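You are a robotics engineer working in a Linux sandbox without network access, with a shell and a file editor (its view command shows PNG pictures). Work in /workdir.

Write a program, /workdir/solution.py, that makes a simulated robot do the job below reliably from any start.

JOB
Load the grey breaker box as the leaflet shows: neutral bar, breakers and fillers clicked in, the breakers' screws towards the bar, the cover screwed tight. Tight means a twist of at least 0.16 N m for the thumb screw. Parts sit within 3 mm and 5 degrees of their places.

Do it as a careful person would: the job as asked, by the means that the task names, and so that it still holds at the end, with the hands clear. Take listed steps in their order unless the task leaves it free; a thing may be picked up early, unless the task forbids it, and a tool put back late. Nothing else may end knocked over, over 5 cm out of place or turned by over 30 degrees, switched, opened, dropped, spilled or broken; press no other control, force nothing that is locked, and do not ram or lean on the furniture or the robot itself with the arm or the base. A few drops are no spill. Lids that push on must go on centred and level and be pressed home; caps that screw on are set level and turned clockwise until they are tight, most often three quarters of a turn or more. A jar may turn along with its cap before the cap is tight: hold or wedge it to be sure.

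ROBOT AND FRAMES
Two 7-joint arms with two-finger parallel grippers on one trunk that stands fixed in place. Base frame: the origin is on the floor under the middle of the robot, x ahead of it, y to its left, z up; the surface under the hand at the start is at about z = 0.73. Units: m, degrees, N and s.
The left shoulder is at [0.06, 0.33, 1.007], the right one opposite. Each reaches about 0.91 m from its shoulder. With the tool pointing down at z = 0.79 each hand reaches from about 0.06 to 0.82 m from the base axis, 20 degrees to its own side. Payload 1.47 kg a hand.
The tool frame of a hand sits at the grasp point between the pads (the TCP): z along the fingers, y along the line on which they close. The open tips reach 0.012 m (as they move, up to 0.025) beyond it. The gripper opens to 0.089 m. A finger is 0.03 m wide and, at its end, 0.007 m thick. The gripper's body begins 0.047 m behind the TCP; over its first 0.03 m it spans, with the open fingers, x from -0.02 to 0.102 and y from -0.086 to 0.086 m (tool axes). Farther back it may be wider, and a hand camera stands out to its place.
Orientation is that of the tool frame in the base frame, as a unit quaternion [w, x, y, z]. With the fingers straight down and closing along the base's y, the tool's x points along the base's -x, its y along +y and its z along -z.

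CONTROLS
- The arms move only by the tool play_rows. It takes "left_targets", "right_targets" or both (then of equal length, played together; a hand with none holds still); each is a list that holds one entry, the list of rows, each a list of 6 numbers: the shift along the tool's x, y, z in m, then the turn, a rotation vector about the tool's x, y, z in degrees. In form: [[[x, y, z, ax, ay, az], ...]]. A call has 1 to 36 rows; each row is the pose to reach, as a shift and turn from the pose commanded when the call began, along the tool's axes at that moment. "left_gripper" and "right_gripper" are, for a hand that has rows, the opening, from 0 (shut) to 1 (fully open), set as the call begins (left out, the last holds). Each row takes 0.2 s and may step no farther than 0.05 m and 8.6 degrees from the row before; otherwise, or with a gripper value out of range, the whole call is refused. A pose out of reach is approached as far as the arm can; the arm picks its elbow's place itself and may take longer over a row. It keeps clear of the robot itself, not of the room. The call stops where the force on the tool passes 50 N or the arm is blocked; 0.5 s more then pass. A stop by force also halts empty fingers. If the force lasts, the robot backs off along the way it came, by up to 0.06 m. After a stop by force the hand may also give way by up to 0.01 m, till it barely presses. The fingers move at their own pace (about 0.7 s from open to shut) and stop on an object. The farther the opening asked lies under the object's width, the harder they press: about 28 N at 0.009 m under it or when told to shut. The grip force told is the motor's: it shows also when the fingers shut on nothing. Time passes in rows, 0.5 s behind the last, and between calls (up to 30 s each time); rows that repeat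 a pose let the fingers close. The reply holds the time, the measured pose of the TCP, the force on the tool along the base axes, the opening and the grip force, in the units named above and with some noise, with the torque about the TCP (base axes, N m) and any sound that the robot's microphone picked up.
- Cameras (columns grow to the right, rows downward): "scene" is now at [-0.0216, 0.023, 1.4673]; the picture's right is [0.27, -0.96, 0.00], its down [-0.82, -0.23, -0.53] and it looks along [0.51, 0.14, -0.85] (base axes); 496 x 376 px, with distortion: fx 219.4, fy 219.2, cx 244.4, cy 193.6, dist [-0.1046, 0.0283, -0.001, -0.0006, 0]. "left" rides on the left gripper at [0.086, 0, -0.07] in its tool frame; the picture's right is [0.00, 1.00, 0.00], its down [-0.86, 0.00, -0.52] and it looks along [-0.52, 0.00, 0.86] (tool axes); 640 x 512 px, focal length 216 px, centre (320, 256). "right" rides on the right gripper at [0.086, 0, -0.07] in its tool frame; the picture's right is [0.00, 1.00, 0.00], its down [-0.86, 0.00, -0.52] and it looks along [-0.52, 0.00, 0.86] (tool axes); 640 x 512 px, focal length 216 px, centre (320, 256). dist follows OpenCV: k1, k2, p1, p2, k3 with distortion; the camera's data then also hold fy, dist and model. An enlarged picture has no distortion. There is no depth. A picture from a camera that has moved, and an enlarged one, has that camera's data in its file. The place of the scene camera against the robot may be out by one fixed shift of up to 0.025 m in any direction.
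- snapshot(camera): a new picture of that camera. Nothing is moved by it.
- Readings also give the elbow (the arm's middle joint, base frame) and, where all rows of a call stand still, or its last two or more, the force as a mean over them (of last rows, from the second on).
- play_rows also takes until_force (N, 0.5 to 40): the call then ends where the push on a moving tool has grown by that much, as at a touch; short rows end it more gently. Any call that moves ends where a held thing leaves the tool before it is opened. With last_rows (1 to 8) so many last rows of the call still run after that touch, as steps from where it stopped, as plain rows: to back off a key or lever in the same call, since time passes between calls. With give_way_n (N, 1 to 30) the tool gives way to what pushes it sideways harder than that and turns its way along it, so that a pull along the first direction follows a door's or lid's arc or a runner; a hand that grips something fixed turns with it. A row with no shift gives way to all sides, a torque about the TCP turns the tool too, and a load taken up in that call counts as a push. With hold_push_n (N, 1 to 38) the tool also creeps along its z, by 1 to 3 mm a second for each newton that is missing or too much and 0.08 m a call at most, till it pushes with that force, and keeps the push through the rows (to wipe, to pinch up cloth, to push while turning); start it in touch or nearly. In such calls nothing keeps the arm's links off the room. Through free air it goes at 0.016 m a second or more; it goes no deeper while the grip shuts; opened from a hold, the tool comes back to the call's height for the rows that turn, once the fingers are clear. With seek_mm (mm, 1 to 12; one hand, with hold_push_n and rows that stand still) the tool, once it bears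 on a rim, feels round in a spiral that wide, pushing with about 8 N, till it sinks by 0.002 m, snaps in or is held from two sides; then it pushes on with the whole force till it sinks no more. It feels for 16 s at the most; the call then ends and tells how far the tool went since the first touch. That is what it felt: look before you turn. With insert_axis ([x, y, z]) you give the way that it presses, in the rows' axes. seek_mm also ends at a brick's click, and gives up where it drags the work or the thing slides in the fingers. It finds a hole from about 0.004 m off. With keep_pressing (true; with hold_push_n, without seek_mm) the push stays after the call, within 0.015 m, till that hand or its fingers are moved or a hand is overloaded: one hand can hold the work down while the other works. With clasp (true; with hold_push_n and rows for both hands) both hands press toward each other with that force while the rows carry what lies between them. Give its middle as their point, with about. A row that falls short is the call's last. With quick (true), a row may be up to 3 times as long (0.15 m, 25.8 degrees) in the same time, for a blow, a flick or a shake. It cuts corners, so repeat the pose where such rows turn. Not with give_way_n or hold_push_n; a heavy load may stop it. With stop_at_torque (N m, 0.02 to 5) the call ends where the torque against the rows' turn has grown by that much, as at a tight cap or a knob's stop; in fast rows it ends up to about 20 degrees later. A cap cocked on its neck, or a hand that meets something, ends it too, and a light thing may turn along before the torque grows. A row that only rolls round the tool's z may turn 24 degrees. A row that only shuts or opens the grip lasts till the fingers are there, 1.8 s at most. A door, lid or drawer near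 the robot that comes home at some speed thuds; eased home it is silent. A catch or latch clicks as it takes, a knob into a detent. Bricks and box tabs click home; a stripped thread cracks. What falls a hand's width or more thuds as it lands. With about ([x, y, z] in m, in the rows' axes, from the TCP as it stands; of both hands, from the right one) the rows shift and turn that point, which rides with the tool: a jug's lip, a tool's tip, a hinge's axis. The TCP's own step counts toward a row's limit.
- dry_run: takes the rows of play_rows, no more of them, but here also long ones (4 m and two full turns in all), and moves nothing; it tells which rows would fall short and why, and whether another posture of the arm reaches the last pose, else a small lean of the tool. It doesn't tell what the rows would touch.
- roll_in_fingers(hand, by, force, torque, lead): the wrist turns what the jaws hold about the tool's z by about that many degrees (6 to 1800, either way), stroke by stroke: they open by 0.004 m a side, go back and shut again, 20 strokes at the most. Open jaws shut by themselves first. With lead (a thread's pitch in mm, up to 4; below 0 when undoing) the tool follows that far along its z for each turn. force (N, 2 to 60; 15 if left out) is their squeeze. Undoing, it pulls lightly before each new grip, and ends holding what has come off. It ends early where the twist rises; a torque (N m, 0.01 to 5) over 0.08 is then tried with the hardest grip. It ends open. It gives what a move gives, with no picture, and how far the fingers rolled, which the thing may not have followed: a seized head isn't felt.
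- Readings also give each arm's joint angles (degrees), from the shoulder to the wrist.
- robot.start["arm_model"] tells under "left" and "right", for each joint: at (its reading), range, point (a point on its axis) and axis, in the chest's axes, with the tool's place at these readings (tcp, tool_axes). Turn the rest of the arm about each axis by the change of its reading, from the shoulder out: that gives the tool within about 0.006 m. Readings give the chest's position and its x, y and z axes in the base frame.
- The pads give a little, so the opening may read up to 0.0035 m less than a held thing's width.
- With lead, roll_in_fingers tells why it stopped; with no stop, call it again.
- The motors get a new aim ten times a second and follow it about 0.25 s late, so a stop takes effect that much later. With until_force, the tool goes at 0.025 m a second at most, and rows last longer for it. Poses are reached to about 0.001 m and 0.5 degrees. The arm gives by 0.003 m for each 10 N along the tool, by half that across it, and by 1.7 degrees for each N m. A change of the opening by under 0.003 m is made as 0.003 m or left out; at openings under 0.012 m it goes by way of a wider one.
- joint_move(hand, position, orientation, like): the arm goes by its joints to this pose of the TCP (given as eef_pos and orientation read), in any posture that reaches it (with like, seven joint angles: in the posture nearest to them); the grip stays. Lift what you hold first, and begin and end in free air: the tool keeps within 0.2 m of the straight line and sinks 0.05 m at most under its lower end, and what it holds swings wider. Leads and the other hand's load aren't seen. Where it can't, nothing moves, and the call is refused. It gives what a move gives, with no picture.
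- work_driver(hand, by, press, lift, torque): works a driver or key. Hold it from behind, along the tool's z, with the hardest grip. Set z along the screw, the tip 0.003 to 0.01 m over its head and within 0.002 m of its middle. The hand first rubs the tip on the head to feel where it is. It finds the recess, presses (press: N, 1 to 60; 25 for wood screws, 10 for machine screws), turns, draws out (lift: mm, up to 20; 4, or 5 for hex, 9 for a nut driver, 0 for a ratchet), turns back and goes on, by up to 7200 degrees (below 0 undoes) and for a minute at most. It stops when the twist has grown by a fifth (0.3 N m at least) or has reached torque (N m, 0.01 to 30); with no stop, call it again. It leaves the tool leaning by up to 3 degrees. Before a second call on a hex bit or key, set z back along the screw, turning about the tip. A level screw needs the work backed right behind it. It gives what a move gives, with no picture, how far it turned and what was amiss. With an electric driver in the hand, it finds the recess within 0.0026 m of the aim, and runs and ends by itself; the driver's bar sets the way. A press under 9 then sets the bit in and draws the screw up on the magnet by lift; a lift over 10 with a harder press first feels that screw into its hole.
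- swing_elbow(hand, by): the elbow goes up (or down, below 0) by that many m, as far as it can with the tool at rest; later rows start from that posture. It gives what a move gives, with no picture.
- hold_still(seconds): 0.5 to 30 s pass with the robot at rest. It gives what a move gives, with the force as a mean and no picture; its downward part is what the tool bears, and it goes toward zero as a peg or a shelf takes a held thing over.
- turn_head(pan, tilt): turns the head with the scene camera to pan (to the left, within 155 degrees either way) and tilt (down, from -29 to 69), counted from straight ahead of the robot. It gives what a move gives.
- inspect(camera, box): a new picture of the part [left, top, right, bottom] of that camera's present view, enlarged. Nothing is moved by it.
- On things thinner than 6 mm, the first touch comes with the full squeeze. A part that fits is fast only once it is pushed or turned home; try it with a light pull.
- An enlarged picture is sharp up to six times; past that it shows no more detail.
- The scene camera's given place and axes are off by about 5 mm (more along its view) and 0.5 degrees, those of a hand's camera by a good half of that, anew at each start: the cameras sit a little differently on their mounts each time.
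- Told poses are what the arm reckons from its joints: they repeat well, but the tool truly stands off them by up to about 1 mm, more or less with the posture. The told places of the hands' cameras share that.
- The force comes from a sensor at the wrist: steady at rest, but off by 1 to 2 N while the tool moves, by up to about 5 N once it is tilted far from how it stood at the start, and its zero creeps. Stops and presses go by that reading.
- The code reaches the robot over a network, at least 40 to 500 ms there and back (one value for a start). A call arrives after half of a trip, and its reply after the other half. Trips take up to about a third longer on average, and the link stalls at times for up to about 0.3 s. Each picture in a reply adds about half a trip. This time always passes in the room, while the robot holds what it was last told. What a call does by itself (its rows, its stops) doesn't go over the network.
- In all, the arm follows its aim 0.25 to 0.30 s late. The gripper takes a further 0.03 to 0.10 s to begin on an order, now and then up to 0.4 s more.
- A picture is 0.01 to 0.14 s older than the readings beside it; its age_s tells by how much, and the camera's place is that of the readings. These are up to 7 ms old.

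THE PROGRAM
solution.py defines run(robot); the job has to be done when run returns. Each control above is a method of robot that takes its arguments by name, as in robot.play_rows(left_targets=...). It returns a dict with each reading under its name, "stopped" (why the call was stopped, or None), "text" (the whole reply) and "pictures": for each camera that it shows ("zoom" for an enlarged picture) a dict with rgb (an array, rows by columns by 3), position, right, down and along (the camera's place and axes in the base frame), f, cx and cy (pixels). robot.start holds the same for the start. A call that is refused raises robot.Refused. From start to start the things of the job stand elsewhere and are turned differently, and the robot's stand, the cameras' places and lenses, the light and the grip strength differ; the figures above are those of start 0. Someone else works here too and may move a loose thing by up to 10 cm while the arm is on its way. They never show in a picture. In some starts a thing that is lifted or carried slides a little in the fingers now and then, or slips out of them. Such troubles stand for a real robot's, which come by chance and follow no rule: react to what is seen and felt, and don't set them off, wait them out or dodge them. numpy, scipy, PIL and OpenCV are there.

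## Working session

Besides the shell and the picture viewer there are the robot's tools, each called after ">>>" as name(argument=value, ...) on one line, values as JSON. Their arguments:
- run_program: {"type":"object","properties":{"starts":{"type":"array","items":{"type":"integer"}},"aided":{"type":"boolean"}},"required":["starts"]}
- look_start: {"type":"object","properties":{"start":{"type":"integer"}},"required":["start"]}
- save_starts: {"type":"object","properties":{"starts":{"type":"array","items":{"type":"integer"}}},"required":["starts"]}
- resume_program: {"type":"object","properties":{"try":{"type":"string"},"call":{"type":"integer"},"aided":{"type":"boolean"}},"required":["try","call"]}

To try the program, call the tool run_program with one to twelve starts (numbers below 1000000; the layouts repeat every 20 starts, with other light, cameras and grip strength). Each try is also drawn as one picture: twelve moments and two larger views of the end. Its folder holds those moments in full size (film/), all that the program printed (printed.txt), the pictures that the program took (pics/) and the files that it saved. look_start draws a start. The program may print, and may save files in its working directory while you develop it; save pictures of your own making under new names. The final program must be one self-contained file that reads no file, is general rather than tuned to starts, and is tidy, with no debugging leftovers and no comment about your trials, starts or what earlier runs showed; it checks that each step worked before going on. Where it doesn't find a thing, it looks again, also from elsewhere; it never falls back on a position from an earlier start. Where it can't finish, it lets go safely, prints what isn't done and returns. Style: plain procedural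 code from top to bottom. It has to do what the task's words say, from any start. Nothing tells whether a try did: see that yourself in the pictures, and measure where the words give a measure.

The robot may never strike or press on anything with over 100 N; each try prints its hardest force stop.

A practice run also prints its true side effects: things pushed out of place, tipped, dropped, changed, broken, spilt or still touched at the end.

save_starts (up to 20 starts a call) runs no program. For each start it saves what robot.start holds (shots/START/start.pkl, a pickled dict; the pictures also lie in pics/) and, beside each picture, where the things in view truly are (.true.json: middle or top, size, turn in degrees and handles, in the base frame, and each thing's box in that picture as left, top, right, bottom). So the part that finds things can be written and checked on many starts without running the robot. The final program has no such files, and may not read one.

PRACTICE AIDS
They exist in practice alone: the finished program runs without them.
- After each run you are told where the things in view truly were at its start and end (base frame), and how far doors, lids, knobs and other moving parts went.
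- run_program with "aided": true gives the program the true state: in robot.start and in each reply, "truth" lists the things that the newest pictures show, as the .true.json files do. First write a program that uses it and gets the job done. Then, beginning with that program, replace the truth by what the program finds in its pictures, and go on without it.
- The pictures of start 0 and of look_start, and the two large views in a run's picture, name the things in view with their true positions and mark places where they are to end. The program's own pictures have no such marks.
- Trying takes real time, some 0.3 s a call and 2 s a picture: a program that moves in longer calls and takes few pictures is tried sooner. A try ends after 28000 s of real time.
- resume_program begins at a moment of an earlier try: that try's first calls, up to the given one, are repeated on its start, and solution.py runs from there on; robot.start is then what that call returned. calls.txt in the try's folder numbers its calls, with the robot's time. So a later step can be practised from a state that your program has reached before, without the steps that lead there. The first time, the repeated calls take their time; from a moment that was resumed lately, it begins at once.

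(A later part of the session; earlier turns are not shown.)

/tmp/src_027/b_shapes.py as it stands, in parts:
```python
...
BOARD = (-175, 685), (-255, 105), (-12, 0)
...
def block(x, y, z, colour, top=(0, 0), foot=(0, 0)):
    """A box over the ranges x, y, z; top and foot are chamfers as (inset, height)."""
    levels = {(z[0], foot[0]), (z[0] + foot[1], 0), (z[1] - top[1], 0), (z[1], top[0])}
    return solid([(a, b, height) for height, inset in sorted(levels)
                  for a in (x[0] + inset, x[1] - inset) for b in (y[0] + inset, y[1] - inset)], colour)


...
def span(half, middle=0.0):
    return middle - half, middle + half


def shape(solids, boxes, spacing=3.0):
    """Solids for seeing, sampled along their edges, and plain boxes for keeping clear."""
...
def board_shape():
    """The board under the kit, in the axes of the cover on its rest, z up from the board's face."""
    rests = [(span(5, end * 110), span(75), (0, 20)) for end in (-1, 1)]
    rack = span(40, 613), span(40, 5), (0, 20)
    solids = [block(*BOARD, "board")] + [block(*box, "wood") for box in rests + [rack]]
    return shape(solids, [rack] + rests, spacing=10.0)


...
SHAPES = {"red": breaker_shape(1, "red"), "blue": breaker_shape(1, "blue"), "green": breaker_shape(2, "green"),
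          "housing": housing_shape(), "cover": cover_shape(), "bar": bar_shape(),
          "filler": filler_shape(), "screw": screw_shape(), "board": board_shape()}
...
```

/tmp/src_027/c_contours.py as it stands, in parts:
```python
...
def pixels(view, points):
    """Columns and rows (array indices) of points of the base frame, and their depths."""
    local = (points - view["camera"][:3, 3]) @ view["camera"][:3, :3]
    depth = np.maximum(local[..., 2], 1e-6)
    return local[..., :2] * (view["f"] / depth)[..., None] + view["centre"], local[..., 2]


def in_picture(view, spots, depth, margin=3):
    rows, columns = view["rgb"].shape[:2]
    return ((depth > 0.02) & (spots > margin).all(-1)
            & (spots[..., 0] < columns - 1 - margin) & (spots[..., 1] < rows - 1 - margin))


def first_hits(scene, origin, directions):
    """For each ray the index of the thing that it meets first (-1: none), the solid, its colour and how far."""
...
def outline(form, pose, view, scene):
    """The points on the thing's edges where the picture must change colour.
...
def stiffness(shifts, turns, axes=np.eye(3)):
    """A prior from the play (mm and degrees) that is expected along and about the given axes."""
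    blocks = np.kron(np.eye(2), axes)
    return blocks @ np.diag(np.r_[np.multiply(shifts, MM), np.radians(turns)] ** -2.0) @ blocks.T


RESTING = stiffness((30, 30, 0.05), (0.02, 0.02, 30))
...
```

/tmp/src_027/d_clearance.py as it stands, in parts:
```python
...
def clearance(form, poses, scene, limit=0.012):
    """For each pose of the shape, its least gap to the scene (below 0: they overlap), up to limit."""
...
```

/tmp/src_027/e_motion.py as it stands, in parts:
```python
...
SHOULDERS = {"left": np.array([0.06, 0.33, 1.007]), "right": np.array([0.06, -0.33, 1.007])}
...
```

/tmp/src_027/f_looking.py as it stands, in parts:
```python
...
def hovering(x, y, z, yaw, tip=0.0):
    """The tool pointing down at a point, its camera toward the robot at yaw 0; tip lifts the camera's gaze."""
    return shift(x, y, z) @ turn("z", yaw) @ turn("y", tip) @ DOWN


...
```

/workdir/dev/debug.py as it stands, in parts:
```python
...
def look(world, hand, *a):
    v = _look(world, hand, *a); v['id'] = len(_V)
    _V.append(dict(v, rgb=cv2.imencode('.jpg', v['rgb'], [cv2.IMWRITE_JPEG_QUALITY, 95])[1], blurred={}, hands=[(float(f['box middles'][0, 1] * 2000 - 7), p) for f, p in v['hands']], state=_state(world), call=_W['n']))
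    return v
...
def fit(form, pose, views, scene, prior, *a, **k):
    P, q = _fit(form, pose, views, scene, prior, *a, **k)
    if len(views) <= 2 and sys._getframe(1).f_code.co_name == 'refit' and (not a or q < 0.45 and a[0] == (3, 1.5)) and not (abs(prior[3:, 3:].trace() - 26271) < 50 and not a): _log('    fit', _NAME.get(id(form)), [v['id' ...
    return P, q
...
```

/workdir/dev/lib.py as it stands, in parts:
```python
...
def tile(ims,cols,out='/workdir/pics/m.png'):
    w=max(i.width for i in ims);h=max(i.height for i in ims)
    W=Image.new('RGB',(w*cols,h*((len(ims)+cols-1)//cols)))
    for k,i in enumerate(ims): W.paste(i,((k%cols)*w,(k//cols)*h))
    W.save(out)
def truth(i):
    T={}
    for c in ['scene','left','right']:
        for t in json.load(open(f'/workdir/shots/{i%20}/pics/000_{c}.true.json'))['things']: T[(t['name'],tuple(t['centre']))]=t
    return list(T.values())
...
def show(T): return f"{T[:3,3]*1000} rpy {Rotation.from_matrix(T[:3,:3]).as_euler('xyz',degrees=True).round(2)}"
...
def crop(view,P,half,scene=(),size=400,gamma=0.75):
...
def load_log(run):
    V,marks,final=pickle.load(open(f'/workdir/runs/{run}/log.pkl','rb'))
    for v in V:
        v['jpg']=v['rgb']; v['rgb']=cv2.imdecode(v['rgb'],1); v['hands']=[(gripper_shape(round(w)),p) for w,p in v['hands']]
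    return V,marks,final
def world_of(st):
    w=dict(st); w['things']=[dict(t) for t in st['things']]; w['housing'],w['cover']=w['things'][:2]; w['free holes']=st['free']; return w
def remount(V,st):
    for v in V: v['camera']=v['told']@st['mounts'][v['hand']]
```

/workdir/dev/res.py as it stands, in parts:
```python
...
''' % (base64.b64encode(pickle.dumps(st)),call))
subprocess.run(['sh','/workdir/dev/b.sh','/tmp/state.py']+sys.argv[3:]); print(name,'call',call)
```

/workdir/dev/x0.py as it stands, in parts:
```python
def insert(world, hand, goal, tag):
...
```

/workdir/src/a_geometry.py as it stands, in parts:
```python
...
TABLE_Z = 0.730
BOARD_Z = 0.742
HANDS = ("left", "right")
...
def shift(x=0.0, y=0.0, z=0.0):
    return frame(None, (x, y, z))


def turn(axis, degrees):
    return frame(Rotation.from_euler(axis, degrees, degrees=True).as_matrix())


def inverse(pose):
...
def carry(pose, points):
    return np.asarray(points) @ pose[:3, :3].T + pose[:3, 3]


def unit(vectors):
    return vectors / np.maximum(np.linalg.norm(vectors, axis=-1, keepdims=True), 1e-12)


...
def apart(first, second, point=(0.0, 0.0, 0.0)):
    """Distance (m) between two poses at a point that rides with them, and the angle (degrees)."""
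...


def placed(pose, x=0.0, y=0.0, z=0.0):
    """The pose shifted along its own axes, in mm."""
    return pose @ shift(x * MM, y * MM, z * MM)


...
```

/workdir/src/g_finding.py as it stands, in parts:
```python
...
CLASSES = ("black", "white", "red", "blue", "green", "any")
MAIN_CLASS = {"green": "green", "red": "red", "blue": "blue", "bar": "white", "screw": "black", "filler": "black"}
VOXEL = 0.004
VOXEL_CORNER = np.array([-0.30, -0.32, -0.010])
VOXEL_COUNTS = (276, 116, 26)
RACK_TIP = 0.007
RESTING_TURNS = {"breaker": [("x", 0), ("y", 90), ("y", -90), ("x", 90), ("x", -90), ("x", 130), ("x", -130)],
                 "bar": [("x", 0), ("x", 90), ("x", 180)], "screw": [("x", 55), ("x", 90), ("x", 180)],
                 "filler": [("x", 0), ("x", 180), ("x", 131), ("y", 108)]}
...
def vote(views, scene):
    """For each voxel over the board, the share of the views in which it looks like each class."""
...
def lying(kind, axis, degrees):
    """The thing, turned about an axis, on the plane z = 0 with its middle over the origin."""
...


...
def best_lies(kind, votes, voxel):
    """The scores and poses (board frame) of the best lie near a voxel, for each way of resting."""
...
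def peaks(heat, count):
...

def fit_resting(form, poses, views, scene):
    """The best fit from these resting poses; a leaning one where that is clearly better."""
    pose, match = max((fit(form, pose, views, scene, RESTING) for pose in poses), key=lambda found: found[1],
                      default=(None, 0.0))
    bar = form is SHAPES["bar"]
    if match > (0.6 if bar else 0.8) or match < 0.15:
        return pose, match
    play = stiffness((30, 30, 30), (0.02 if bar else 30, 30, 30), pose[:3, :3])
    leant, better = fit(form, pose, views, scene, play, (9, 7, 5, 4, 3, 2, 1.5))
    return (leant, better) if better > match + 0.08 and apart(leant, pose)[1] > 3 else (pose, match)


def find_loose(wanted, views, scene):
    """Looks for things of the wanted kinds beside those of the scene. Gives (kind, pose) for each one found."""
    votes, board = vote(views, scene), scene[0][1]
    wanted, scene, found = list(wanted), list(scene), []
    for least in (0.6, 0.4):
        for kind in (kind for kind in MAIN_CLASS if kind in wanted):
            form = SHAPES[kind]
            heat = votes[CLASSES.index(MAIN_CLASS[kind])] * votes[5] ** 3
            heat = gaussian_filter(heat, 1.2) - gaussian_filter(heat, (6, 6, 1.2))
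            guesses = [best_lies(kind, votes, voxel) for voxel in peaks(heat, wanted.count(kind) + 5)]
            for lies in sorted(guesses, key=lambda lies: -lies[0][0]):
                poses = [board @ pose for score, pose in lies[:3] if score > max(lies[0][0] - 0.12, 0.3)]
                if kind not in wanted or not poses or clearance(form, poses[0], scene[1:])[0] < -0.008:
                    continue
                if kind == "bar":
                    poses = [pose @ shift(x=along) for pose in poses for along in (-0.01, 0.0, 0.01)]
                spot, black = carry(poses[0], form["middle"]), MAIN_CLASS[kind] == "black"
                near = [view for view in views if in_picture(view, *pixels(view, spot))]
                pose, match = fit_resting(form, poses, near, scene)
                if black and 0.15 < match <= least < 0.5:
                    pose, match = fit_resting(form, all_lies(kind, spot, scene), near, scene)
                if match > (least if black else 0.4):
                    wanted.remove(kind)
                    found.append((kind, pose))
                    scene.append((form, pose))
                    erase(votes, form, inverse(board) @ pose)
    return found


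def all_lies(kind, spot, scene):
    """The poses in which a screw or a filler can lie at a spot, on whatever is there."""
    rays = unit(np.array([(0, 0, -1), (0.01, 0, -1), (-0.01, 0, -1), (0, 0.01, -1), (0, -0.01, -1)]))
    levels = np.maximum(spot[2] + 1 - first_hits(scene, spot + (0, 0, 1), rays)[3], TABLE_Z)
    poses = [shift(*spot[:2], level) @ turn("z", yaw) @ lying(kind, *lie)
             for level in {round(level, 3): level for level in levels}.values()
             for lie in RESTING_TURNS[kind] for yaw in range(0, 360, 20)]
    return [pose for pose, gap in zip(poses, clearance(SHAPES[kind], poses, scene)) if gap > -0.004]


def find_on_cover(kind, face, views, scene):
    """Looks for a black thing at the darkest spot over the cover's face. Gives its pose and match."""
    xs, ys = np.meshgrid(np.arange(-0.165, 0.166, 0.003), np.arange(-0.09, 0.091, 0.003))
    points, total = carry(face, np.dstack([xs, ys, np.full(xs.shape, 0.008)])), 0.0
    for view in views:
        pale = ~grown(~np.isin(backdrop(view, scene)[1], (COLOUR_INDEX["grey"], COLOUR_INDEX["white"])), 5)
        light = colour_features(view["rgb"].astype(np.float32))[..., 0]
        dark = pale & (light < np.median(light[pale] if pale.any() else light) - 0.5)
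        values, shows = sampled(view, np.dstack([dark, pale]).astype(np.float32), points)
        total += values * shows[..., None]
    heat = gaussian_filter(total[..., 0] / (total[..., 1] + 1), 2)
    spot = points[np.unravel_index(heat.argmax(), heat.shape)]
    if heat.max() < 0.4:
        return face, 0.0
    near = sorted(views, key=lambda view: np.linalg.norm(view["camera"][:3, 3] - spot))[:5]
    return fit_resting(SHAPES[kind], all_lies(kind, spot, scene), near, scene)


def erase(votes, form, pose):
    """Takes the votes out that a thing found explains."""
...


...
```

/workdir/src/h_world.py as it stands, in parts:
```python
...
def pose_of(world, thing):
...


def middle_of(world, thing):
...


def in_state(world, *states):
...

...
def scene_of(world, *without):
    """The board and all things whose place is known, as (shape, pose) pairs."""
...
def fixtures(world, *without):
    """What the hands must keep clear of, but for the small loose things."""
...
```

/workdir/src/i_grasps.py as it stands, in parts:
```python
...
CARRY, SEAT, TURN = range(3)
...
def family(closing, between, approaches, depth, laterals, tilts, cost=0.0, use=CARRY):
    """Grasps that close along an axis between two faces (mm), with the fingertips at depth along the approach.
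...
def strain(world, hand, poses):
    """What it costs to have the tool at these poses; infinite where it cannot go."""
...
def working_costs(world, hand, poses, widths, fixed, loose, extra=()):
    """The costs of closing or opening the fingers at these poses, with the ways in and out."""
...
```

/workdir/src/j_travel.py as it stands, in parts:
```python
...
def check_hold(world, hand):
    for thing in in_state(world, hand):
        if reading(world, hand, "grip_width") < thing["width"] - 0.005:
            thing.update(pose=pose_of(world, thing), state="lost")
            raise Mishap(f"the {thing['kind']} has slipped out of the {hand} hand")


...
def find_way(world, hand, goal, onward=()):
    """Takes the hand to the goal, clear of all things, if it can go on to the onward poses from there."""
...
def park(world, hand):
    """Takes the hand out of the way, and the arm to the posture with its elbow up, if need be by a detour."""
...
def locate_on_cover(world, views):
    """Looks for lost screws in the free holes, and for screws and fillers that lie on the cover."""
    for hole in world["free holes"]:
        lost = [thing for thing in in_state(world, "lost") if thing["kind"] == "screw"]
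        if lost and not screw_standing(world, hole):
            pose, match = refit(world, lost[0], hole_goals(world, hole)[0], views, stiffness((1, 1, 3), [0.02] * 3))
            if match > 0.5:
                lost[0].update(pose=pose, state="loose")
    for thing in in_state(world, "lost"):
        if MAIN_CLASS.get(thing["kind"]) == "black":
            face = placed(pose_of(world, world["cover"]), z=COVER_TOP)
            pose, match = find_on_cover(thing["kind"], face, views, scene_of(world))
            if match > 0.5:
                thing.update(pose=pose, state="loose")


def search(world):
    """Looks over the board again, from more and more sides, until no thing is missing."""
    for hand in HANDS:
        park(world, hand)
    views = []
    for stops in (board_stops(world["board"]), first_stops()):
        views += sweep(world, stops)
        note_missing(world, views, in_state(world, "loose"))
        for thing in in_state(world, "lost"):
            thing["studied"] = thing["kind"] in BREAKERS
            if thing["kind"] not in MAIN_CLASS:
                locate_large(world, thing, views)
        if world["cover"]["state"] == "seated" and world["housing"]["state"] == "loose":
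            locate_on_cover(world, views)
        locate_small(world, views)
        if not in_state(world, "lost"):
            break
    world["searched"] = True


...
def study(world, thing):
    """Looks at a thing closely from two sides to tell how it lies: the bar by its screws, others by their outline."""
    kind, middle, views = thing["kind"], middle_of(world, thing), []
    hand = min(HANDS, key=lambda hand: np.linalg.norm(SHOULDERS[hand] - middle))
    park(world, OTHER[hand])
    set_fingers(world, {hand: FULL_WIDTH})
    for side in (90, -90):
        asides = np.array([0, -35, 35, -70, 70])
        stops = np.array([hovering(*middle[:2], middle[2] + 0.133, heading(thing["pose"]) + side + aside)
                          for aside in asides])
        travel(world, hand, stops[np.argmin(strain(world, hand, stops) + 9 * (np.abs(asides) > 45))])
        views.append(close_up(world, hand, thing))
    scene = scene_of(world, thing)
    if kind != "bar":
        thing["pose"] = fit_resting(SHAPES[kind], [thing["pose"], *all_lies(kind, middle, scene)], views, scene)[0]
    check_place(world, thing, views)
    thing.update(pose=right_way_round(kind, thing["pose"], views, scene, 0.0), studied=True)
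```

View /workdir/pics/m.png

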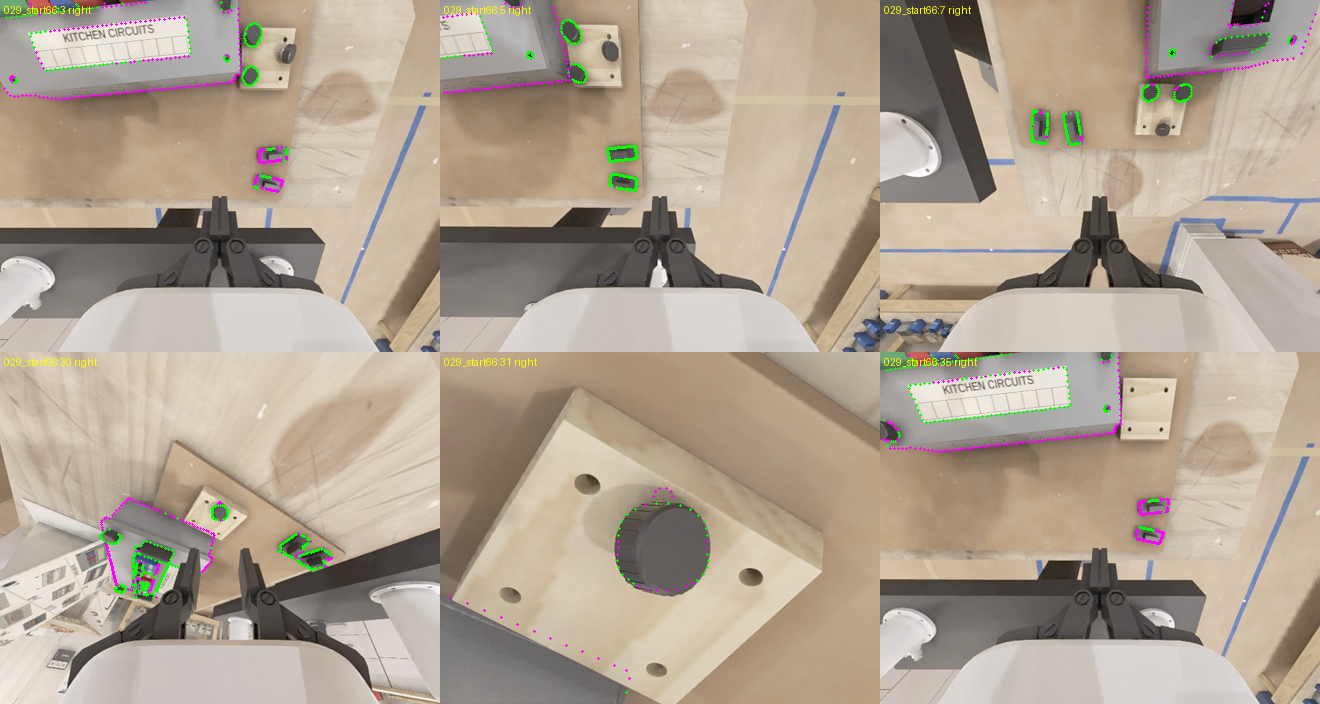

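```bash
cd /workdir; cat > dev/t29.py <<'E'
from lib import *
V,marks,final=load_log('029_start66')
w=world_of(V[17]['state'])
t=min([t for t in w['things'] if t['kind']=='screw' and t['state']=='loose'],key=lambda t:np.linalg.norm(t['pose'][:2,3]-(0.553,-0.294)))
sc=scene_of(w,t); spot=middle_of(w,t); F=SHAPES['screw']; views=V[16:18]
print('own',fit(F,t['pose'],views,sc,RESTING)[1])
R=sorted([fit(F,p,views,sc,RESTING) for p in all_lies('screw',spot,sc)],key=lambda f:-f[1])
print([(round(m,2),np.round(p[:3,2],2).tolist(),np.round(carry(p,F['middle'])*1000).tolist()) for p,m in R[:2]],[round(m,2) for p,m in R[:6]])
ims=[crop(v,spot,0.03,[(F,R[0][0])]+sc,300) for v in views]
w=world_of(V[49]['state']); sc=scene_of(w); P=np.array([0.638,-0.216,0.752])
vis=[v for v in V[32:50] if in_picture(v,*pixels(v,P))]; print([v['id'] for v in vis])
ims+=[crop(v,P,0.05,[],300) for v in vis if v['hand']=='right'][:10]
R=sorted([fit(F,p,vis,sc,RESTING) for p in all_lies('screw',P,sc)],key=lambda f:-f[1])
print([(round(m,2),np.round(p[:3,2],2).tolist(),np.round(carry(p,F['middle'])*1000).tolist()) for p,m in R[:2]],[round(m,2) for p,m in R[:6]])
votes=vote(V[32:50],sc); c=np.round((carry(inverse(sc[0][1]),P)-VOXEL_CORNER)/VOXEL).astype(int)
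heat=votes[0]*votes[5]**3; heat=gaussian_filter(heat,1.2)-gaussian_filter(heat,(6,6,1.2)); print(c,heat[tuple(c)],[(tuple(map(int,p))) for p in peaks(heat.copy(),8)],heat.max(), [round(l[0],2) for l in best_lies('screw',votes,c)])
tile(ims,4)
E
cd dev; python t29.py
```

```text
own 0.6304308506986799
[(0.46, [0.8, 0.17, 0.57], [549.0, -297.0, 771.0]), (0.45, [0.66, -0.49, 0.57], [549.0, -293.0, 771.0])] [0.46, 0.45, 0.44, 0.44, 0.43, 0.43]
[39, 41, 43, 44, 45, 46, 47, 48, 49]
[(0.76, [-0.07, 1.0, 0.0], [639.0, -216.0, 753.0]), (0.76, [-0.08, 1.0, 0.0], [639.0, -216.0, 753.0])] [0.76, 0.76, 0.75, 0.75, 0.75, 0.64]
[216 103   5] 0.30850622 [(181, 0, 10), (154, 0, 10), (244, 0, 10), (145, 0, 10), (234, 0, 10), (197, 0, 10), (117, 0, 11), (208, 0, 10)] 0.44553044 [np.float64(0.96), np.float64(0.94), np.float64(0.85), np.float64(0.79)]
```

View /workdir/pics/m.png

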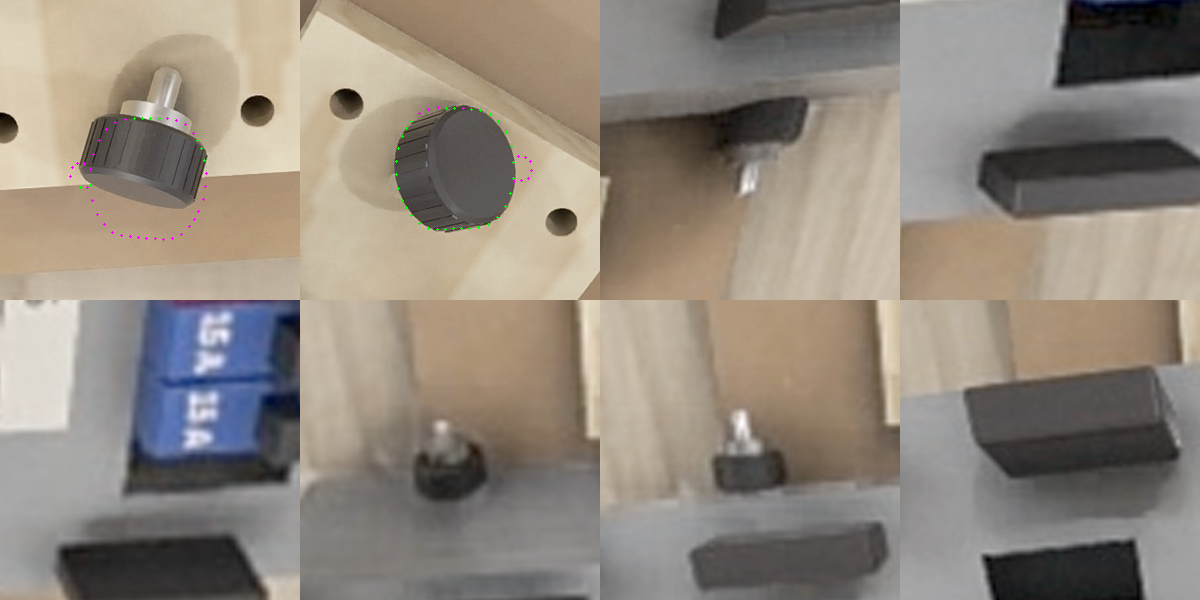

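```bash
cd /workdir; python - <<'E'
import sys
sys.path.insert(0,'/workdir/dev'); from ed import *
fn('g_finding.py','all_lies','''def all_lies(kind, spot, scene):
    """The poses in which a screw or a filler can lie round about a spot, on whatever is there."""
    rays = unit(np.array([(0, 0, -1), (0.008, 0, -1), (-0.008, 0, -1), (0, 0.008, -1), (0, -0.008, -1)]))
    above = spot + (0, 0, 1)
    places = above + rays * np.minimum(first_hits(scene, above, rays)[3], above[2] - TABLE_Z)[:, None]
    poses = [shift(*place) @ turn("z", yaw) @ lying(kind, *lie)
             for place in places for lie in RESTING_TURNS[kind] for yaw in range(0, 360, 24)]
    return [pose for pose, gap in zip(poses, clearance(SHAPES[kind], poses, scene)) if gap > -0.006]
''')
fn('g_finding.py','fit_resting','''def fit_resting(kind, poses, views, scene):
    """The best fit from these resting poses; a leaning one where that is clearly better.

    A screw or a filler may seem to fit when it is half sunk in another thing; that does not count.
    """
    def fitted(start, *options):
        pose, match = fit(SHAPES[kind], start, views, scene, *options)
        return pose, match * (MAIN_CLASS[kind] != "black" or clearance(SHAPES[kind], pose, scene)[0] > -0.004)

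    pose, match = max((fitted(pose, RESTING) for pose in poses), key=lambda found: found[1], default=(None, 0.0))
    if match > (0.6 if kind == "bar" else 0.8) or match < 0.15:
        return pose, match
    play = stiffness((30, 30, 30), (0.02 if kind == "bar" else 30, 30, 30), pose[:3, :3])
    leant, better = fitted(pose, play, (9, 7, 5, 4, 3, 2, 1.5))
    return (leant, better) if better > match + 0.08 and apart(leant, pose)[1] > 3 else (pose, match)
''')
rep('g_finding.py','fit_resting(form, poses, near, scene)','fit_resting(kind, poses, near, scene)')
rep('g_finding.py','''                if black and 0.15 < match <= least < 0.5:
                    pose, match = fit_resting(form, all_lies(kind, spot, scene), near, scene)''','''                if black and match <= least < 0.5 and lies[0][0] > 0.55:
                    pose, match = fit_resting(kind, all_lies(kind, spot, scene), nearest_views(near, spot), scene)''')
rep('g_finding.py','''    near = sorted(views, key=lambda view: np.linalg.norm(view["camera"][:3, 3] - spot))[:5]
    return fit_resting(SHAPES[kind], all_lies(kind, spot, scene), near, scene)''','''    return fit_resting(kind, all_lies(kind, spot, scene), nearest_views(views, spot), scene)''')
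rep('g_finding.py','''def find_loose(''','''def nearest_views(views, spot):
    return sorted(views, key=lambda view: np.linalg.norm(view["camera"][:3, 3] - spot))[:6]


def find_loose(''')
rep('g_finding.py','''            guesses = [best_lies(kind, votes, voxel) for voxel in peaks(heat, wanted.count(kind) + 5)]''',
'''            heat[:, :VOXELS_OFF_TABLE] = 0
            guesses = [best_lies(kind, votes, voxel) for voxel in peaks(heat, wanted.count(kind) + 6)]''')
rep('g_finding.py','RACK_TIP =','VOXELS_OFF_TABLE = 13\nRACK_TIP =')
rep('j_travel.py','fit_resting(SHAPES[kind], [thing','fit_resting(kind, [thing')
rep('j_travel.py','''                lost[0].update(pose=pose, state="loose")''','''                lost[0].update(pose=pose, state="loose", studied=True)''')
rep('b_shapes.py','''    rack = span(40, 613), span(40, 5), (0, 20)
    solids = [block(*BOARD, "board")] + [block(*box, "wood") for box in rests + [rack]]
    return shape(solids, [rack] + rests, spacing=10.0)''','''    x, y, z = rack = span(40, 613), span(40, 5), (0, 20)
    between_holes = [(-40, -33), (-19, 19), (33, 40)]
    bars = [(np.add(band, 613), y, z) for band in between_holes] + [(x, np.add(band, 5), z) for band in between_holes]
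    solids = [block(*BOARD, "board")] + [block(*box, "wood") for box in rests + [rack]]
    return shape(solids, bars + rests, spacing=10.0)''')
E
cat > dev/t30.py <<'E'
from lib import *
F=SHAPES['screw']
def sh(p,m): return (round(m,2),np.round(p[:3,2],2).tolist(),np.round(carry(p,F['middle'])*1000).tolist())
V,marks,final=load_log('029_start66')
w=world_of(V[17]['state'])
t=min([t for t in w['things'] if t['kind']=='screw' and t['state']=='loose'],key=lambda t:np.linalg.norm(t['pose'][:2,3]-(0.553,-0.294)))
sc=scene_of(w,t); spot=middle_of(w,t); t0=time.time()
print(sh(*fit_resting('screw',[t['pose'],*all_lies('screw',spot,sc)],V[16:18],sc)),time.time()-t0)
for a,b in ((0,12),(32,44),(32,50)):
    w=world_of(V[a]['state']); t0=time.time(); print([sh(p,0) for k,p in find_loose(['screw'],V[a:b],scene_of(w))],time.time()-t0)
for r in sorted(glob.glob('/workdir/runs/02[17]_start*')):
    st=pickle.load(open(r+'/log.pkl','rb'))[1][0][2]; w=world_of(st)
    print([tuple(np.round(carry(inverse(w['board']),t['pose'][:3,3])[:2]*1000-(613,5)).astype(int).tolist()) for t in w['things'] if t['kind']=='screw' and t['pose'] is not None][:1],end=' ')
E
cd dev; python t30.py; cd ..; grep -B3 '!!!! the .* has slipped' runs/0[12]*_start*/debug.txt | grep 'held thing left\|w0.0' | sed 's/q\[[^]]*\]//; s/runs.//; s/.debug.txt//; s/   */ /g' | cut -c1-110
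```

```text
(np.float64(0.54), [-0.33, -0.75, 0.57], [555.0, -287.0, 771.0]) 2.5416548252105713
[(0, [-0.17, 0.8, 0.57], [552.0, -299.0, 771.0])] 11.049372911453247
[(0, [-0.08, 1.0, 0.0], [639.0, -216.0, 753.0])] 5.944381237030029
[(0, [-0.53, 0.02, 0.85], [695.0, 70.0, 759.0])] 3.648533344268799
[(-24, 26)] [(-24, 26)] [(-24, 26)] [(-23, 26)] [(-23, 25)] [(-24, 26)] [(-23, -26)] [(-24, -26)] [(28, 27)] [(-23, -26)] [(-24, 26)] [(-24, 26)] [(-24, -26)] [(-24, -25)] [(-24, -26)] [(-24, -26)] [(-25, 27)] [(-23, 26)] [(-25, -26)] [(-24, 25)] 015_start23- 182.2 #111 play l [337.4, 274.1, 883.5] F[0.1, -0.1, -0.2] w0.0 STOP stopped in row 7 (left hand)
017_start41- 417.2 #248 play l [389.3, 205.3, 899.4] F[0.3, -0.2, 0.2] w18.5 STOP stopped in row 4 (left hand)
017_start48- 563.3 #338 play r [472.3, -3.9, 913.6] F[3.7, 1.6, -0.1] w20.0 heard: thud STOP stopped in row 16
019_start44- 940.2 #488 play r [365.7, -251.6, 977.0] F[0.8, -0.4, 0.1] w0.0 STOP stopped in row 10 (right han
021_start55-1276.5 #593 play r [411.4, 181.7, 853.1] F[0.5, -2.3, 3.9] w0.0 STOP stopped in row 4 (right hand)
021_start56- 870.4 #489 play r [523.5, 79.2, 851.2] F[-0.3, 0.6, 2.4] w0.0 STOP stopped in row 5 (right hand):
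021_start59- 314.8 #189 play r [354.7, 24.6, 898.9] F[-0.1, 0.1, -0.6] w0.0 STOP stopped in row 4 (right hand)
027_start62- 606.3 #361 play r [331.2, -500.9, 1001.9] F[0.2, -0.1, 0.1] w23.2 heard: thud STOP stopped in row
027_start65- 853.4 #443 play r [464.6, -213.0, 846.8] F[-0.8, -0.7, 0.0] w8.8 STOP stopped in row 5 (right han
027_start66-1037.8 #495 play r [616.1, -226.2, 906.1] F[0.1, 0.1, -0.1] w0.0 STOP stopped in row 4 (right hand
029_start66-1573.3 #651 play r [546.6, -251.3, 896.7] F[0.1, 0.1, -0.8] w0.0 heard: thud STOP stopped in row 9
```

```bash
cd /workdir; python - <<'E'
import sys
sys.path.insert(0,'/workdir/dev'); from ed import *
rep('b_shapes.py','rack = span(40, 613)','rack = span(40, 614.5)')
rep('b_shapes.py','''    between_holes = [(-40, -33), (-19, 19), (33, 40)]
    bars = [(np.add(band, 613), y, z) for band in between_holes] + [(x, np.add(band, 5), z) for band in between_holes]''',
'''    between_holes = np.array([(-40, -33), (-19, 19), (33, 40)])
    bars = [(band + 614.5, y, z) for band in between_holes] + [(x, band + 5, z) for band in between_holes]''')
fn('g_finding.py','find_loose','''def fit_guess(kind, lies, views, scene, thorough):
    """Fits a thing to the views, beginning with the likeliest of its lies. Gives the pose and its match."""
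    form = SHAPES[kind]
    poses = [scene[0][1] @ pose for score, pose in lies[:3] if score > max(lies[0][0] - 0.12, 0.3)]
    if not poses or clearance(form, poses[0], scene[1:])[0] < -0.008:
        return None, 0.0
    spot = carry(poses[0], form["middle"])
    if kind == "bar":
        poses = [pose @ shift(x=along) for pose in poses for along in (-0.01, 0.0, 0.01)]
    near = [view for view in views if in_picture(view, *pixels(view, spot))]
    if thorough and lies[0][0] > 0.55:
        poses, near = poses + all_lies(kind, spot, scene), nearest_views(near, spot)
    return fit_resting(kind, poses, near, scene)


def find_loose(wanted, views, scene):
    """Looks for things of the wanted kinds beside those of the scene. Gives (kind, pose) for each one found.

    Shadows resemble the black things, so poor matches for them are only taken in a second round, the best first.
    """
    votes, wanted, scene, found = vote(views, scene), list(wanted), list(scene), []
    for second, kind in itertools.product((False, True), MAIN_CLASS):
        if kind not in wanted:
            continue
        form, black = SHAPES[kind], MAIN_CLASS[kind] == "black"
        heat = votes[CLASSES.index(MAIN_CLASS[kind])] * votes[5] ** 3
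        heat = gaussian_filter(heat, 1.2) - gaussian_filter(heat, (6, 6, 1.2))
        heat[:, :VOXELS_OFF_TABLE] = 0
        guesses = sorted((best_lies(kind, votes, voxel) for voxel in peaks(heat, wanted.count(kind) + 6)),
                         key=lambda lies: -lies[0][0])
        fits = (fit_guess(kind, lies, views, scene, second and black) for lies in guesses if kind in wanted)
        for pose, match in sorted(fits, key=lambda pair: -pair[1]) if second else fits:
            if (kind in wanted and match > (0.6 if black and not second else 0.4)
                    and clearance(form, pose, scene[1:])[0] > -0.012):
                wanted.remove(kind)
                found.append((kind, pose))
                scene.append((form, pose))
                erase(votes, form, inverse(scene[0][1]) @ pose)
    return found
''')
rep('j_travel.py','''            thing.update(pose=pose_of(world, thing), state="lost")
            raise''','''            thing.update(pose=pose_of(world, thing), fell=middle_of(world, thing), state="lost")
            raise''')
rep('j_travel.py','''def search(world):
    """Looks over the board again, from more and more sides, until no thing is missing."""
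    for hand in HANDS:
        park(world, hand)
    views = []
''','''def look_round(world, spot):
    """Pictures of a spot from all the sides that an empty hand can reach."""
    hand = min(HANDS, key=lambda hand: np.linalg.norm(SHOULDERS[hand] - spot) + len(in_state(world, hand)))
    views = []
    for yaw in range(0, 360, 60):
        stop = hovering(*spot[:2], 0.93, yaw) @ shift(x=0.04)
        if np.isfinite(strain(world, hand, stop)) and find_way(world, hand, stop):
            views.append(look(world, hand))
    park(world, hand)
    return views


def search(world):
    """Looks where things fell and over the board, from more and more sides, until no thing is missing."""
    for hand in HANDS:
        park(world, hand)
    views = [view for thing in in_state(world, "lost") if "fell" in thing for view in look_round(world, thing["fell"])]
''')
E
cd dev; python t30.py | head -4; cat > t31.py <<'E'
from lib import *
V,marks,final=load_log('027_start66'); st=marks[11][2]
head="y",span(11.45)
base=(family(*head, "-z", -14.5, (0,), (0,), use=TURN) + family(*head, "-z", -8, (0,), (-27, 27), 4.0, SEAT)
                 + family(*head, "+x -x", 9.4, (18.7,), (-20,))
                 + family(*head, "+z", 23, (7,), (30,)) + family(*head, "+z", 23, (-7,), (-30,)))
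sets={'base':[], 'tip':family(*head,"+x -x",9.4,(8,),(20,),1.0),'top':family(*head,"+x -x",9.4,(27,),(-55,0),1.0),
 'tip2':family(*head,"+x -x",12,(10,),(35,),1.0),'collar':family("y",span(6.8),"+x -x",6,(-4,),(0,),2.0),
 'axial':family("z",(0,24.5),"+x -x",8,(-9,9),(0,),2.0),'axial2':family("z",(0,24.5),"+x -x",12,(0,),(-30,30),2.0),
 'head':family("z",(13,24.5),"+x -x",-4,(0,),(0,),2.0)}
rng=np.random.default_rng(0); w=world_of(st)
for t in w['things']:
    if t['kind']=='screw' and t['state']=='loose': t['state']='lost'
t=[t for t in w['things'] if t['kind']=='screw' and t['state']=='lost'][0]; t['state']='loose'
H=w['housing']['pose']; R={k:{55:[],90:[]} for k in sets}
for deg in (55,90):
  n=0
  while n<60:
    side=rng.random()<0.5
    p=placed(H,*( (rng.uniform(-140,140),-85-rng.uniform(5,32)) if side else (160+rng.uniform(5,32),rng.uniform(-85,-50))))
    t['pose']=shift(*p[:2,3],BOARD_Z)@turn('z',rng.uniform(0,360))@lying('screw','x',deg)
    fx=fixtures(w,t); g=clearance(SHAPES['screw'],t['pose'],fx[3:],0.05)[0]
    if g<-0.001 or g>0.008 or clearance(SHAPES['screw'],t['pose'],fx[1:2])[0]<0: continue
    n+=1
    for k,f in sets.items():
        f=f or base; G=np.array([turn('z',y)@p for p,*_ in f for y in range(0,180,30)]); W=np.array([x[1] for x in f for y in range(6)])
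        R[k][deg].append(any(np.isfinite(working_costs(w,h,t['pose']@G,W,fx,[])).any() for h in HANDS))
for k in sets: print(k,[(d,np.mean(R[k][d]).round(2),np.mean(np.array(R[k][d])|np.array(R['base'][d])).round(2)) for d in (55,90)])
print([np.any([R[k][d] for k in sets],0).mean() for d in (55,90)])
E
python t31.py | sed 's/np.float64//g'
```

```text
(np.float64(0.53), [-0.33, -0.75, 0.57], [555.0, -287.0, 771.0]) 2.5874884128570557
[(0, [-0.17, 0.8, 0.57], [552.0, -299.0, 771.0])] 24.13883328437805
[(0, [-0.08, 1.0, 0.0], [639.0, -216.0, 753.0])] 18.363184213638306
[(0, [-0.53, 0.02, 0.85], [695.0, 70.0, 759.0])] 3.7860734462738037
base [(55, (0.05), (0.05)), (90, (0.02), (0.02))]
tip [(55, (0.0), (0.05)), (90, (0.08), (0.1))]
top [(55, (0.18), (0.18)), (90, (0.07), (0.07))]
tip2 [(55, (0.0), (0.05)), (90, (0.0), (0.02))]
collar [(55, (0.0), (0.05)), (90, (0.15), (0.17))]
axial [(55, (0.0), (0.05)), (90, (0.08), (0.1))]
axial2 [(55, (0.0), (0.05)), (90, (0.0), (0.02))]
head [(55, (0.08), (0.13)), (90, (0.13), (0.15))]
[(0.26666666666666666), (0.35)]
```

```bash
cd /workdir/dev; cat > t32.py <<'E'
from lib import *
F=SHAPES['screw']
V,marks,final=load_log('029_start66')
w=world_of(V[32]['state']); sc=scene_of(w); views=V[32:50]
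votes=vote(views,sc); heat=votes[0]*votes[5]**3; heat=gaussian_filter(heat,1.2)-gaussian_filter(heat,(6,6,1.2)); heat[:,:13]=0
ims=[]
for vx in peaks(heat,7):
    lies=best_lies('screw',votes,vx)
    for th in (False,True):
        p,m=fit_guess('screw',lies,views,sc,th)
        if p is None: continue
        n=[len(outline(F,p,v,sc)[0]) for v in views]; c=carry(p,F['middle'])
        print(th,'%.2f %.2f'%(lies[0][0],m),np.round(c*1000),round(p[2,2],2),[k for k in n if k])
    if p is not None and m>0.4: ims.append(crop(views[int(np.argmax(n))],c,0.05,[(F,p)]+sc,260))
tile(ims,5)
E
python t32.py
```

```text
False 0.66 0.10 [690. 148. 761.] 1.0 [40, 41, 37, 34, 41, 20]
True 0.66 0.19 [705. 136. 739.] 0.57 [22, 61, 34, 57, 58, 21, 31]
False 0.72 0.36 [689.  21. 761.] 1.0 [14, 6, 7]
True 0.72 0.64 [704.  26. 739.] 0.57 [22, 3, 16]
False 0.96 0.00 [ 638. -203.  753.] -0.0 [31, 6, 35, 32]
True 0.96 0.76 [ 639. -216.  753.] 0.0 [60, 58, 59]
False 0.67 0.52 [701.  84. 747.] 0.92 [19, 16, 13, 15]
True 0.67 0.53 [705.  63. 739.] 0.57 [29, 12, 17, 19]
False 0.73 0.64 [695.  70. 759.] 0.85 [18, 13, 15]
True 0.73 0.54 [705.  63. 739.] 0.57 [30, 13, 17, 19]
False 0.42 0.10 [264.  68. 753.] -0.0 [47, 58, 54, 54, 58, 53, 58, 59, 58, 26, 52, 55]
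True 0.42 0.10 [264.  68. 753.] -0.0 [47, 58, 54, 54, 58, 53, 58, 59, 58, 26, 52, 55]
False 0.67 0.06 [695. -26. 761.] 1.0 [16, 6, 7, 9]
True 0.67 0.54 [702.  -5. 739.] 0.57 [17, 2]
```

View /workdir/pics/m.png

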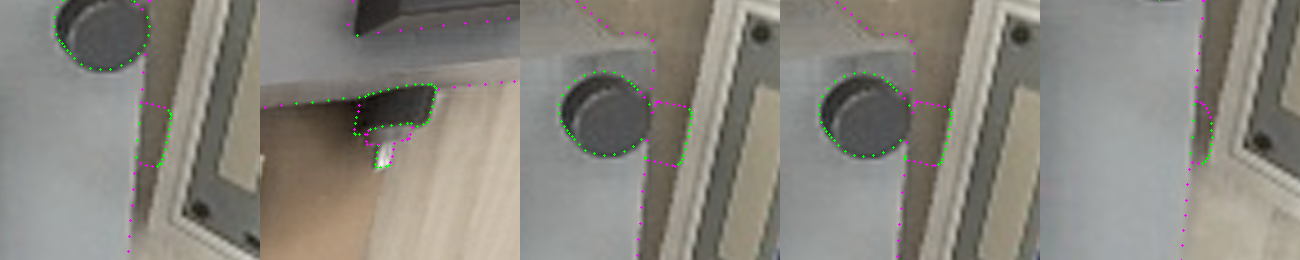

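```bash
cd /workdir; python - <<'E'
import sys
sys.path.insert(0,'/workdir/dev'); from ed import *
rep('g_finding.py','''    A screw or a filler may seem to fit when it is half sunk in another thing; that does not count.
    """
    def fitted(start, *options):
        pose, match = fit(SHAPES[kind], start, views, scene, *options)
        return pose, match * (MAIN_CLASS[kind] != "black" or clearance(SHAPES[kind], pose, scene)[0] > -0.004)
''','''    A screw or a filler may seem to fit when it is sunk in another thing or nearly hidden; that counts for less.
    """
    def fitted(start, *options):
        pose, match = fit(SHAPES[kind], start, views, scene, *options)
        if MAIN_CLASS[kind] == "black" and match > 0.3:
            seen = max(len(outline(SHAPES[kind], pose, view, scene)[0]) for view in views)
            match *= min(seen / 35, 1) * (clearance(SHAPES[kind], pose, scene)[0] > -0.004)
        return pose, match
''')
E
cd dev; nproc; cat > t33.py <<'E'
from lib import *
from multiprocessing import Pool
def one(r):
    V,marks,final=load_log(r); st=marks[0][2]; w=world_of(st); views=[v for v in V if v['call']<=marks[0][1]]; remount(views,st)
    small=[t for t in w['things'] if t['kind'] in MAIN_CLASS]; t0=time.time()
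    found=find_loose([t['kind'] for t in small],views,scene_of(w,*small))
    d=[min([np.linalg.norm(carry(p,SHAPES[k]['middle'])-middle_of(w,t)) for t in small if t['kind']==k and t['state']=='loose']+[1]) for k,p in found]
    return r,len(found),len([t for t in small if t['state']=='loose']),[(k,round(x*1000)) for (k,p),x in zip(found,d) if x>0.002],round(time.time()-t0)
if __name__=='__main__':
    for x in Pool(4).imap(one,[r.split('/')[-1] for r in sorted(glob.glob('/workdir/runs/02[17]_start*'))]): print(*x)
E
OMP_NUM_THREADS=1 python t33.py; python t30.py | head -4
```

```text
2
021_start50 14 14 [] 37
021_start51 14 14 [] 123
021_start52 14 14 [] 35
021_start53 14 14 [] 40
021_start54 14 14 [] 97
021_start55 14 14 [] 44
021_start56 13 14 [] 57
021_start57 14 14 [] 39
021_start58 13 14 [('blue', 55), ('blue', 120)] 70
021_start59 14 14 [] 38
027_start60 14 14 [('bar', 2)] 74
027_start61 14 14 [] 48
027_start62 14 14 [] 38
027_start63 14 14 [] 61
027_start64 14 14 [] 61
027_start65 14 14 [] 31
027_start66 14 14 [] 39
027_start67 14 14 [] 35
027_start68 14 14 [] 32
027_start69 14 14 [] 31
(np.float64(0.53), [-0.33, -0.75, 0.57], [555.0, -287.0, 771.0]) 3.142434597015381
[(0, [-0.17, 0.8, 0.57], [552.0, -299.0, 771.0])] 27.951051235198975
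[(0, [-0.08, 1.0, 0.0], [639.0, -216.0, 753.0])] 20.08513617515564
[(0, [-0.08, 1.0, 0.0], [639.0, -216.0, 753.0])] 62.079387187957764
```

```bash
cd /workdir/dev; cat > t34.py <<'E'
from lib import *
_fg=fit_guess
def fit_guess(kind,lies,views,scene,th):
    p,m=_fg(kind,lies,views,scene,th)
    if p is not None and m>0.25: print('  ',kind,th,'%.2f %.2f'%(lies[0][0],m),np.round(carry(p,SHAPES[kind]['middle'])*1000),np.round(p[2,:3],2),'gap %.1f'%(1000*clearance(SHAPES[kind],p,scene[1:])[0]))
    return p,m
for r in sys.argv[1:]:
    V,marks,final=load_log(r); st=marks[0][2]; w=world_of(st); views=[v for v in V if v['call']<=marks[0][1]]; remount(views,st)
    small=[t for t in w['things'] if t['kind'] in MAIN_CLASS]
    print(r,[(t['kind'],np.round(middle_of(w,t)*1000).astype(int).tolist()) for t in small if t['kind'] in('blue','red','filler')])
    found=find_loose([t['kind'] for t in small],views,scene_of(w,*small)); print([k for k,p in found])
E
OMP_NUM_THREADS=1 python t34.py 021_start56 021_start58 | cut -c1-330
```

```text
021_start56 [('red', [502, -388, 754]), ('blue', [358, -50, 754]), ('red', [462, 152, 754]), ('red', [459, -32, 754]), ('blue', [421, 28, 778]), ('blue', [421, 88, 778]), ('filler', [480, -269, 755]), ('filler', [394, -351, 756])]
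['green', 'red', 'red', 'red', 'blue', 'blue', 'blue', 'bar', 'screw', 'screw', 'filler', 'filler', 'screw']
021_start58 [('red', [447, -130, 754]), ('blue', [418, 42, 778]), ('red', [419, 162, 778]), ('red', [417, -18, 778]), ('blue', [418, 42, 778]), ('blue', [418, 42, 778]), ('filler', [452, -288, 755]), ('filler', [387, -206, 755])]
['green', 'red', 'red', 'blue', 'blue', 'blue', 'screw', 'screw', 'screw', 'screw', 'filler', 'filler', 'red']
```

```bash
cd /workdir/dev; sed -i 's/^for r in sys.argv/import lib; lib.fit_guess=fit_guess\nfor r in sys.argv/' t34.py; OMP_NUM_THREADS=1 python t34.py 021_start56 021_start58 | grep -v "  green\|  red" | cut -c1-130; grep -v ' #' ../runs/021_start58/debug.txt | grep 'TAKE\|!!!\|SEARCH' | head -12 | cut -c1-110
```

```text
021_start56 [('red', [502, -388, 754]), ('blue', [358, -50, 754]), ('red', [462, 152, 754]), ('red', [459, -32, 754]), ('blue', [4
   blue False 0.71 0.70 [358. -50. 754.] [ 1. -0. -0.] gap 12.0
   blue False 0.53 0.55 [421.  28. 778.] [-0. -0.  1.] gap 8.7
   blue False 0.50 0.49 [421.  88. 778.] [0. 0. 1.] gap 12.0
   bar False 0.91 0.79 [410. 316. 747.] [ 0.  1. -0.] gap 12.0
   screw False 1.07 0.27 [ 495. -273.  754.] [ 0.  0. -1.] gap 12.0
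   screw False 1.06 0.32 [ 386. -337.  751.] [-0.    0.82  0.57] gap 12.0
   screw False 1.04 0.90 [ 628. -296.  761.] [0. 0. 1.] gap 12.0
   screw False 1.02 0.90 [ 576. -296.  761.] [-0.  0.  1.] gap 12.0
   filler False 1.10 0.78 [ 480. -269.  755.] [ 0. -0.  1.] gap 12.0
   filler False 1.05 0.64 [ 394. -351.  756.] [ 0. -0.  1.] gap 12.0
   screw True 1.03 0.89 [ 628. -348.  761.] [-0. -0.  1.] gap 12.0
['green', 'red', 'red', 'red', 'blue', 'blue', 'blue', 'bar', 'screw', 'screw', 'filler', 'filler', 'screw']
021_start58 [('red', [447, -130, 754]), ('blue', [418, 42, 778]), ('red', [419, 162, 778]), ('red', [417, -18, 778]), ('blue', [41
   blue False 0.66 0.45 [418.  42. 778.] [-0.  0.  1.] gap 12.0
   blue False 0.66 0.48 [428.  91. 754.] [ 1.  0. -0.] gap 0.5
   blue False 0.51 0.50 [417. -78. 778.] [0. 0. 1.] gap 2.4
   bar False 0.95 0.33 [402. 322. 751.] [-0.  0. -1.] gap 12.0
   bar False 0.95 0.33 [402. 322. 751.] [-0.  0. -1.] gap 12.0
   screw False 1.08 0.96 [ 622. -335.  761.] [ 0. -0.  1.] gap 12.0
   screw False 1.08 0.96 [ 570. -283.  761.] [-0. -0.  1.] gap 12.0
   screw False 1.07 0.29 [ 469. -278.  754.] [-0.  0. -1.] gap 12.0
   screw False 1.06 0.96 [ 622. -283.  761.] [-0.  0.  1.] gap 12.0
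   screw False 1.06 0.95 [ 570. -335.  761.] [ 0. -0.  1.] gap 12.0
   filler False 1.11 0.78 [ 452. -288.  755.] [-0. -0.  1.] gap 12.0
   filler False 1.07 0.70 [ 387. -206.  755.] [-0.  0.  1.] gap 12.0
   bar False 0.95 0.33 [402. 322. 751.] [-0.  0. -1.] gap 12.0
   bar False 0.95 0.33 [402. 322. 751.] [-0.  0. -1.] gap 12.0
['green', 'red', 'red', 'blue', 'blue', 'blue', 'screw', 'screw', 'screw', 'screw', 'filler', 'filler', 'red']
  93.7 !!!! no way is found to bring the bar to its place
  93.7 !!!! no way is found to bring the bar to its place
  93.7 !!!! no way is found to bring the bar to its place
  93.7 !!!! no way is found to bring the bar to its place
  93.7 !!!! no way is found to bring the bar to its place
  93.7 !!!! no way is found to bring the bar to its place
  93.7 !!!! no way is found to bring the bar to its place
  93.7 !!!! no way is found to bring the bar to its place
```

```bash
cd /workdir/dev; cat > t35.py <<'E'
from lib import *
r='021_start58'
V,marks,final=load_log(r); st=marks[0][2]; w=world_of(st); views=[v for v in V if v['call']<=marks[0][1]]; remount(views,st)
for t in w['things'][2:10]: print(t['kind'],t['state'],show(t['pose']))
print([(t['name'],t['centre'],t['yaw']) for t in truth(58) if 'bar' in t['name'] or 'fifteen' in t['name']])
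bar=w['things'][2]; P=middle_of(w,bar); vis=nearest_views([v for v in views if in_picture(v,*pixels(v,P))],P)
sc=scene_of(w,bar)
print(fit(SHAPES['bar'],bar['pose'],views,sc,RESTING)[1])
tile([crop(v,P,0.08,[(SHAPES['bar'],bar['pose'])]+sc,400) for v in vis],3)
E
python t35.py | cut -c1-400
```

```text
bar loose [401.822  317.115  755.6122] rpy [ 130.72   -0.26 -156.18]
green loose [411.2337 458.7221 767.0736] rpy [170.44 -90.   -81.68]
red loose [ 449.1591 -166.3065  754.3696] rpy [-44.98 -90.   -41.22]
blue loose [417.7666  41.8607 742.0312] rpy [ -0.    -0.   -90.57]
red loose [418.7074 161.9571 742.08  ] rpy [ -0.     0.   -90.26]
red loose [417.4615 -18.1125 742.0308] rpy [ -0.    -0.   -90.45]
blue loose [417.9537  42.0713 742.0138] rpy [ -0.     0.   -90.32]
blue loose [417.981   41.6192 742.0115] rpy [ -0.    -0.   -90.67]
[('neutral bar', [0.399, 0.322, 0.747], 24.0), ('fifteen amp breaker', [0.428, 0.091, 0.754], 81.0), ('fifteen amp breaker', [0.417, -0.078, 0.778], -90.0), ('fifteen amp breaker', [0.418, 0.042, 0.778], -90.0)]
0.7953412093884118
```

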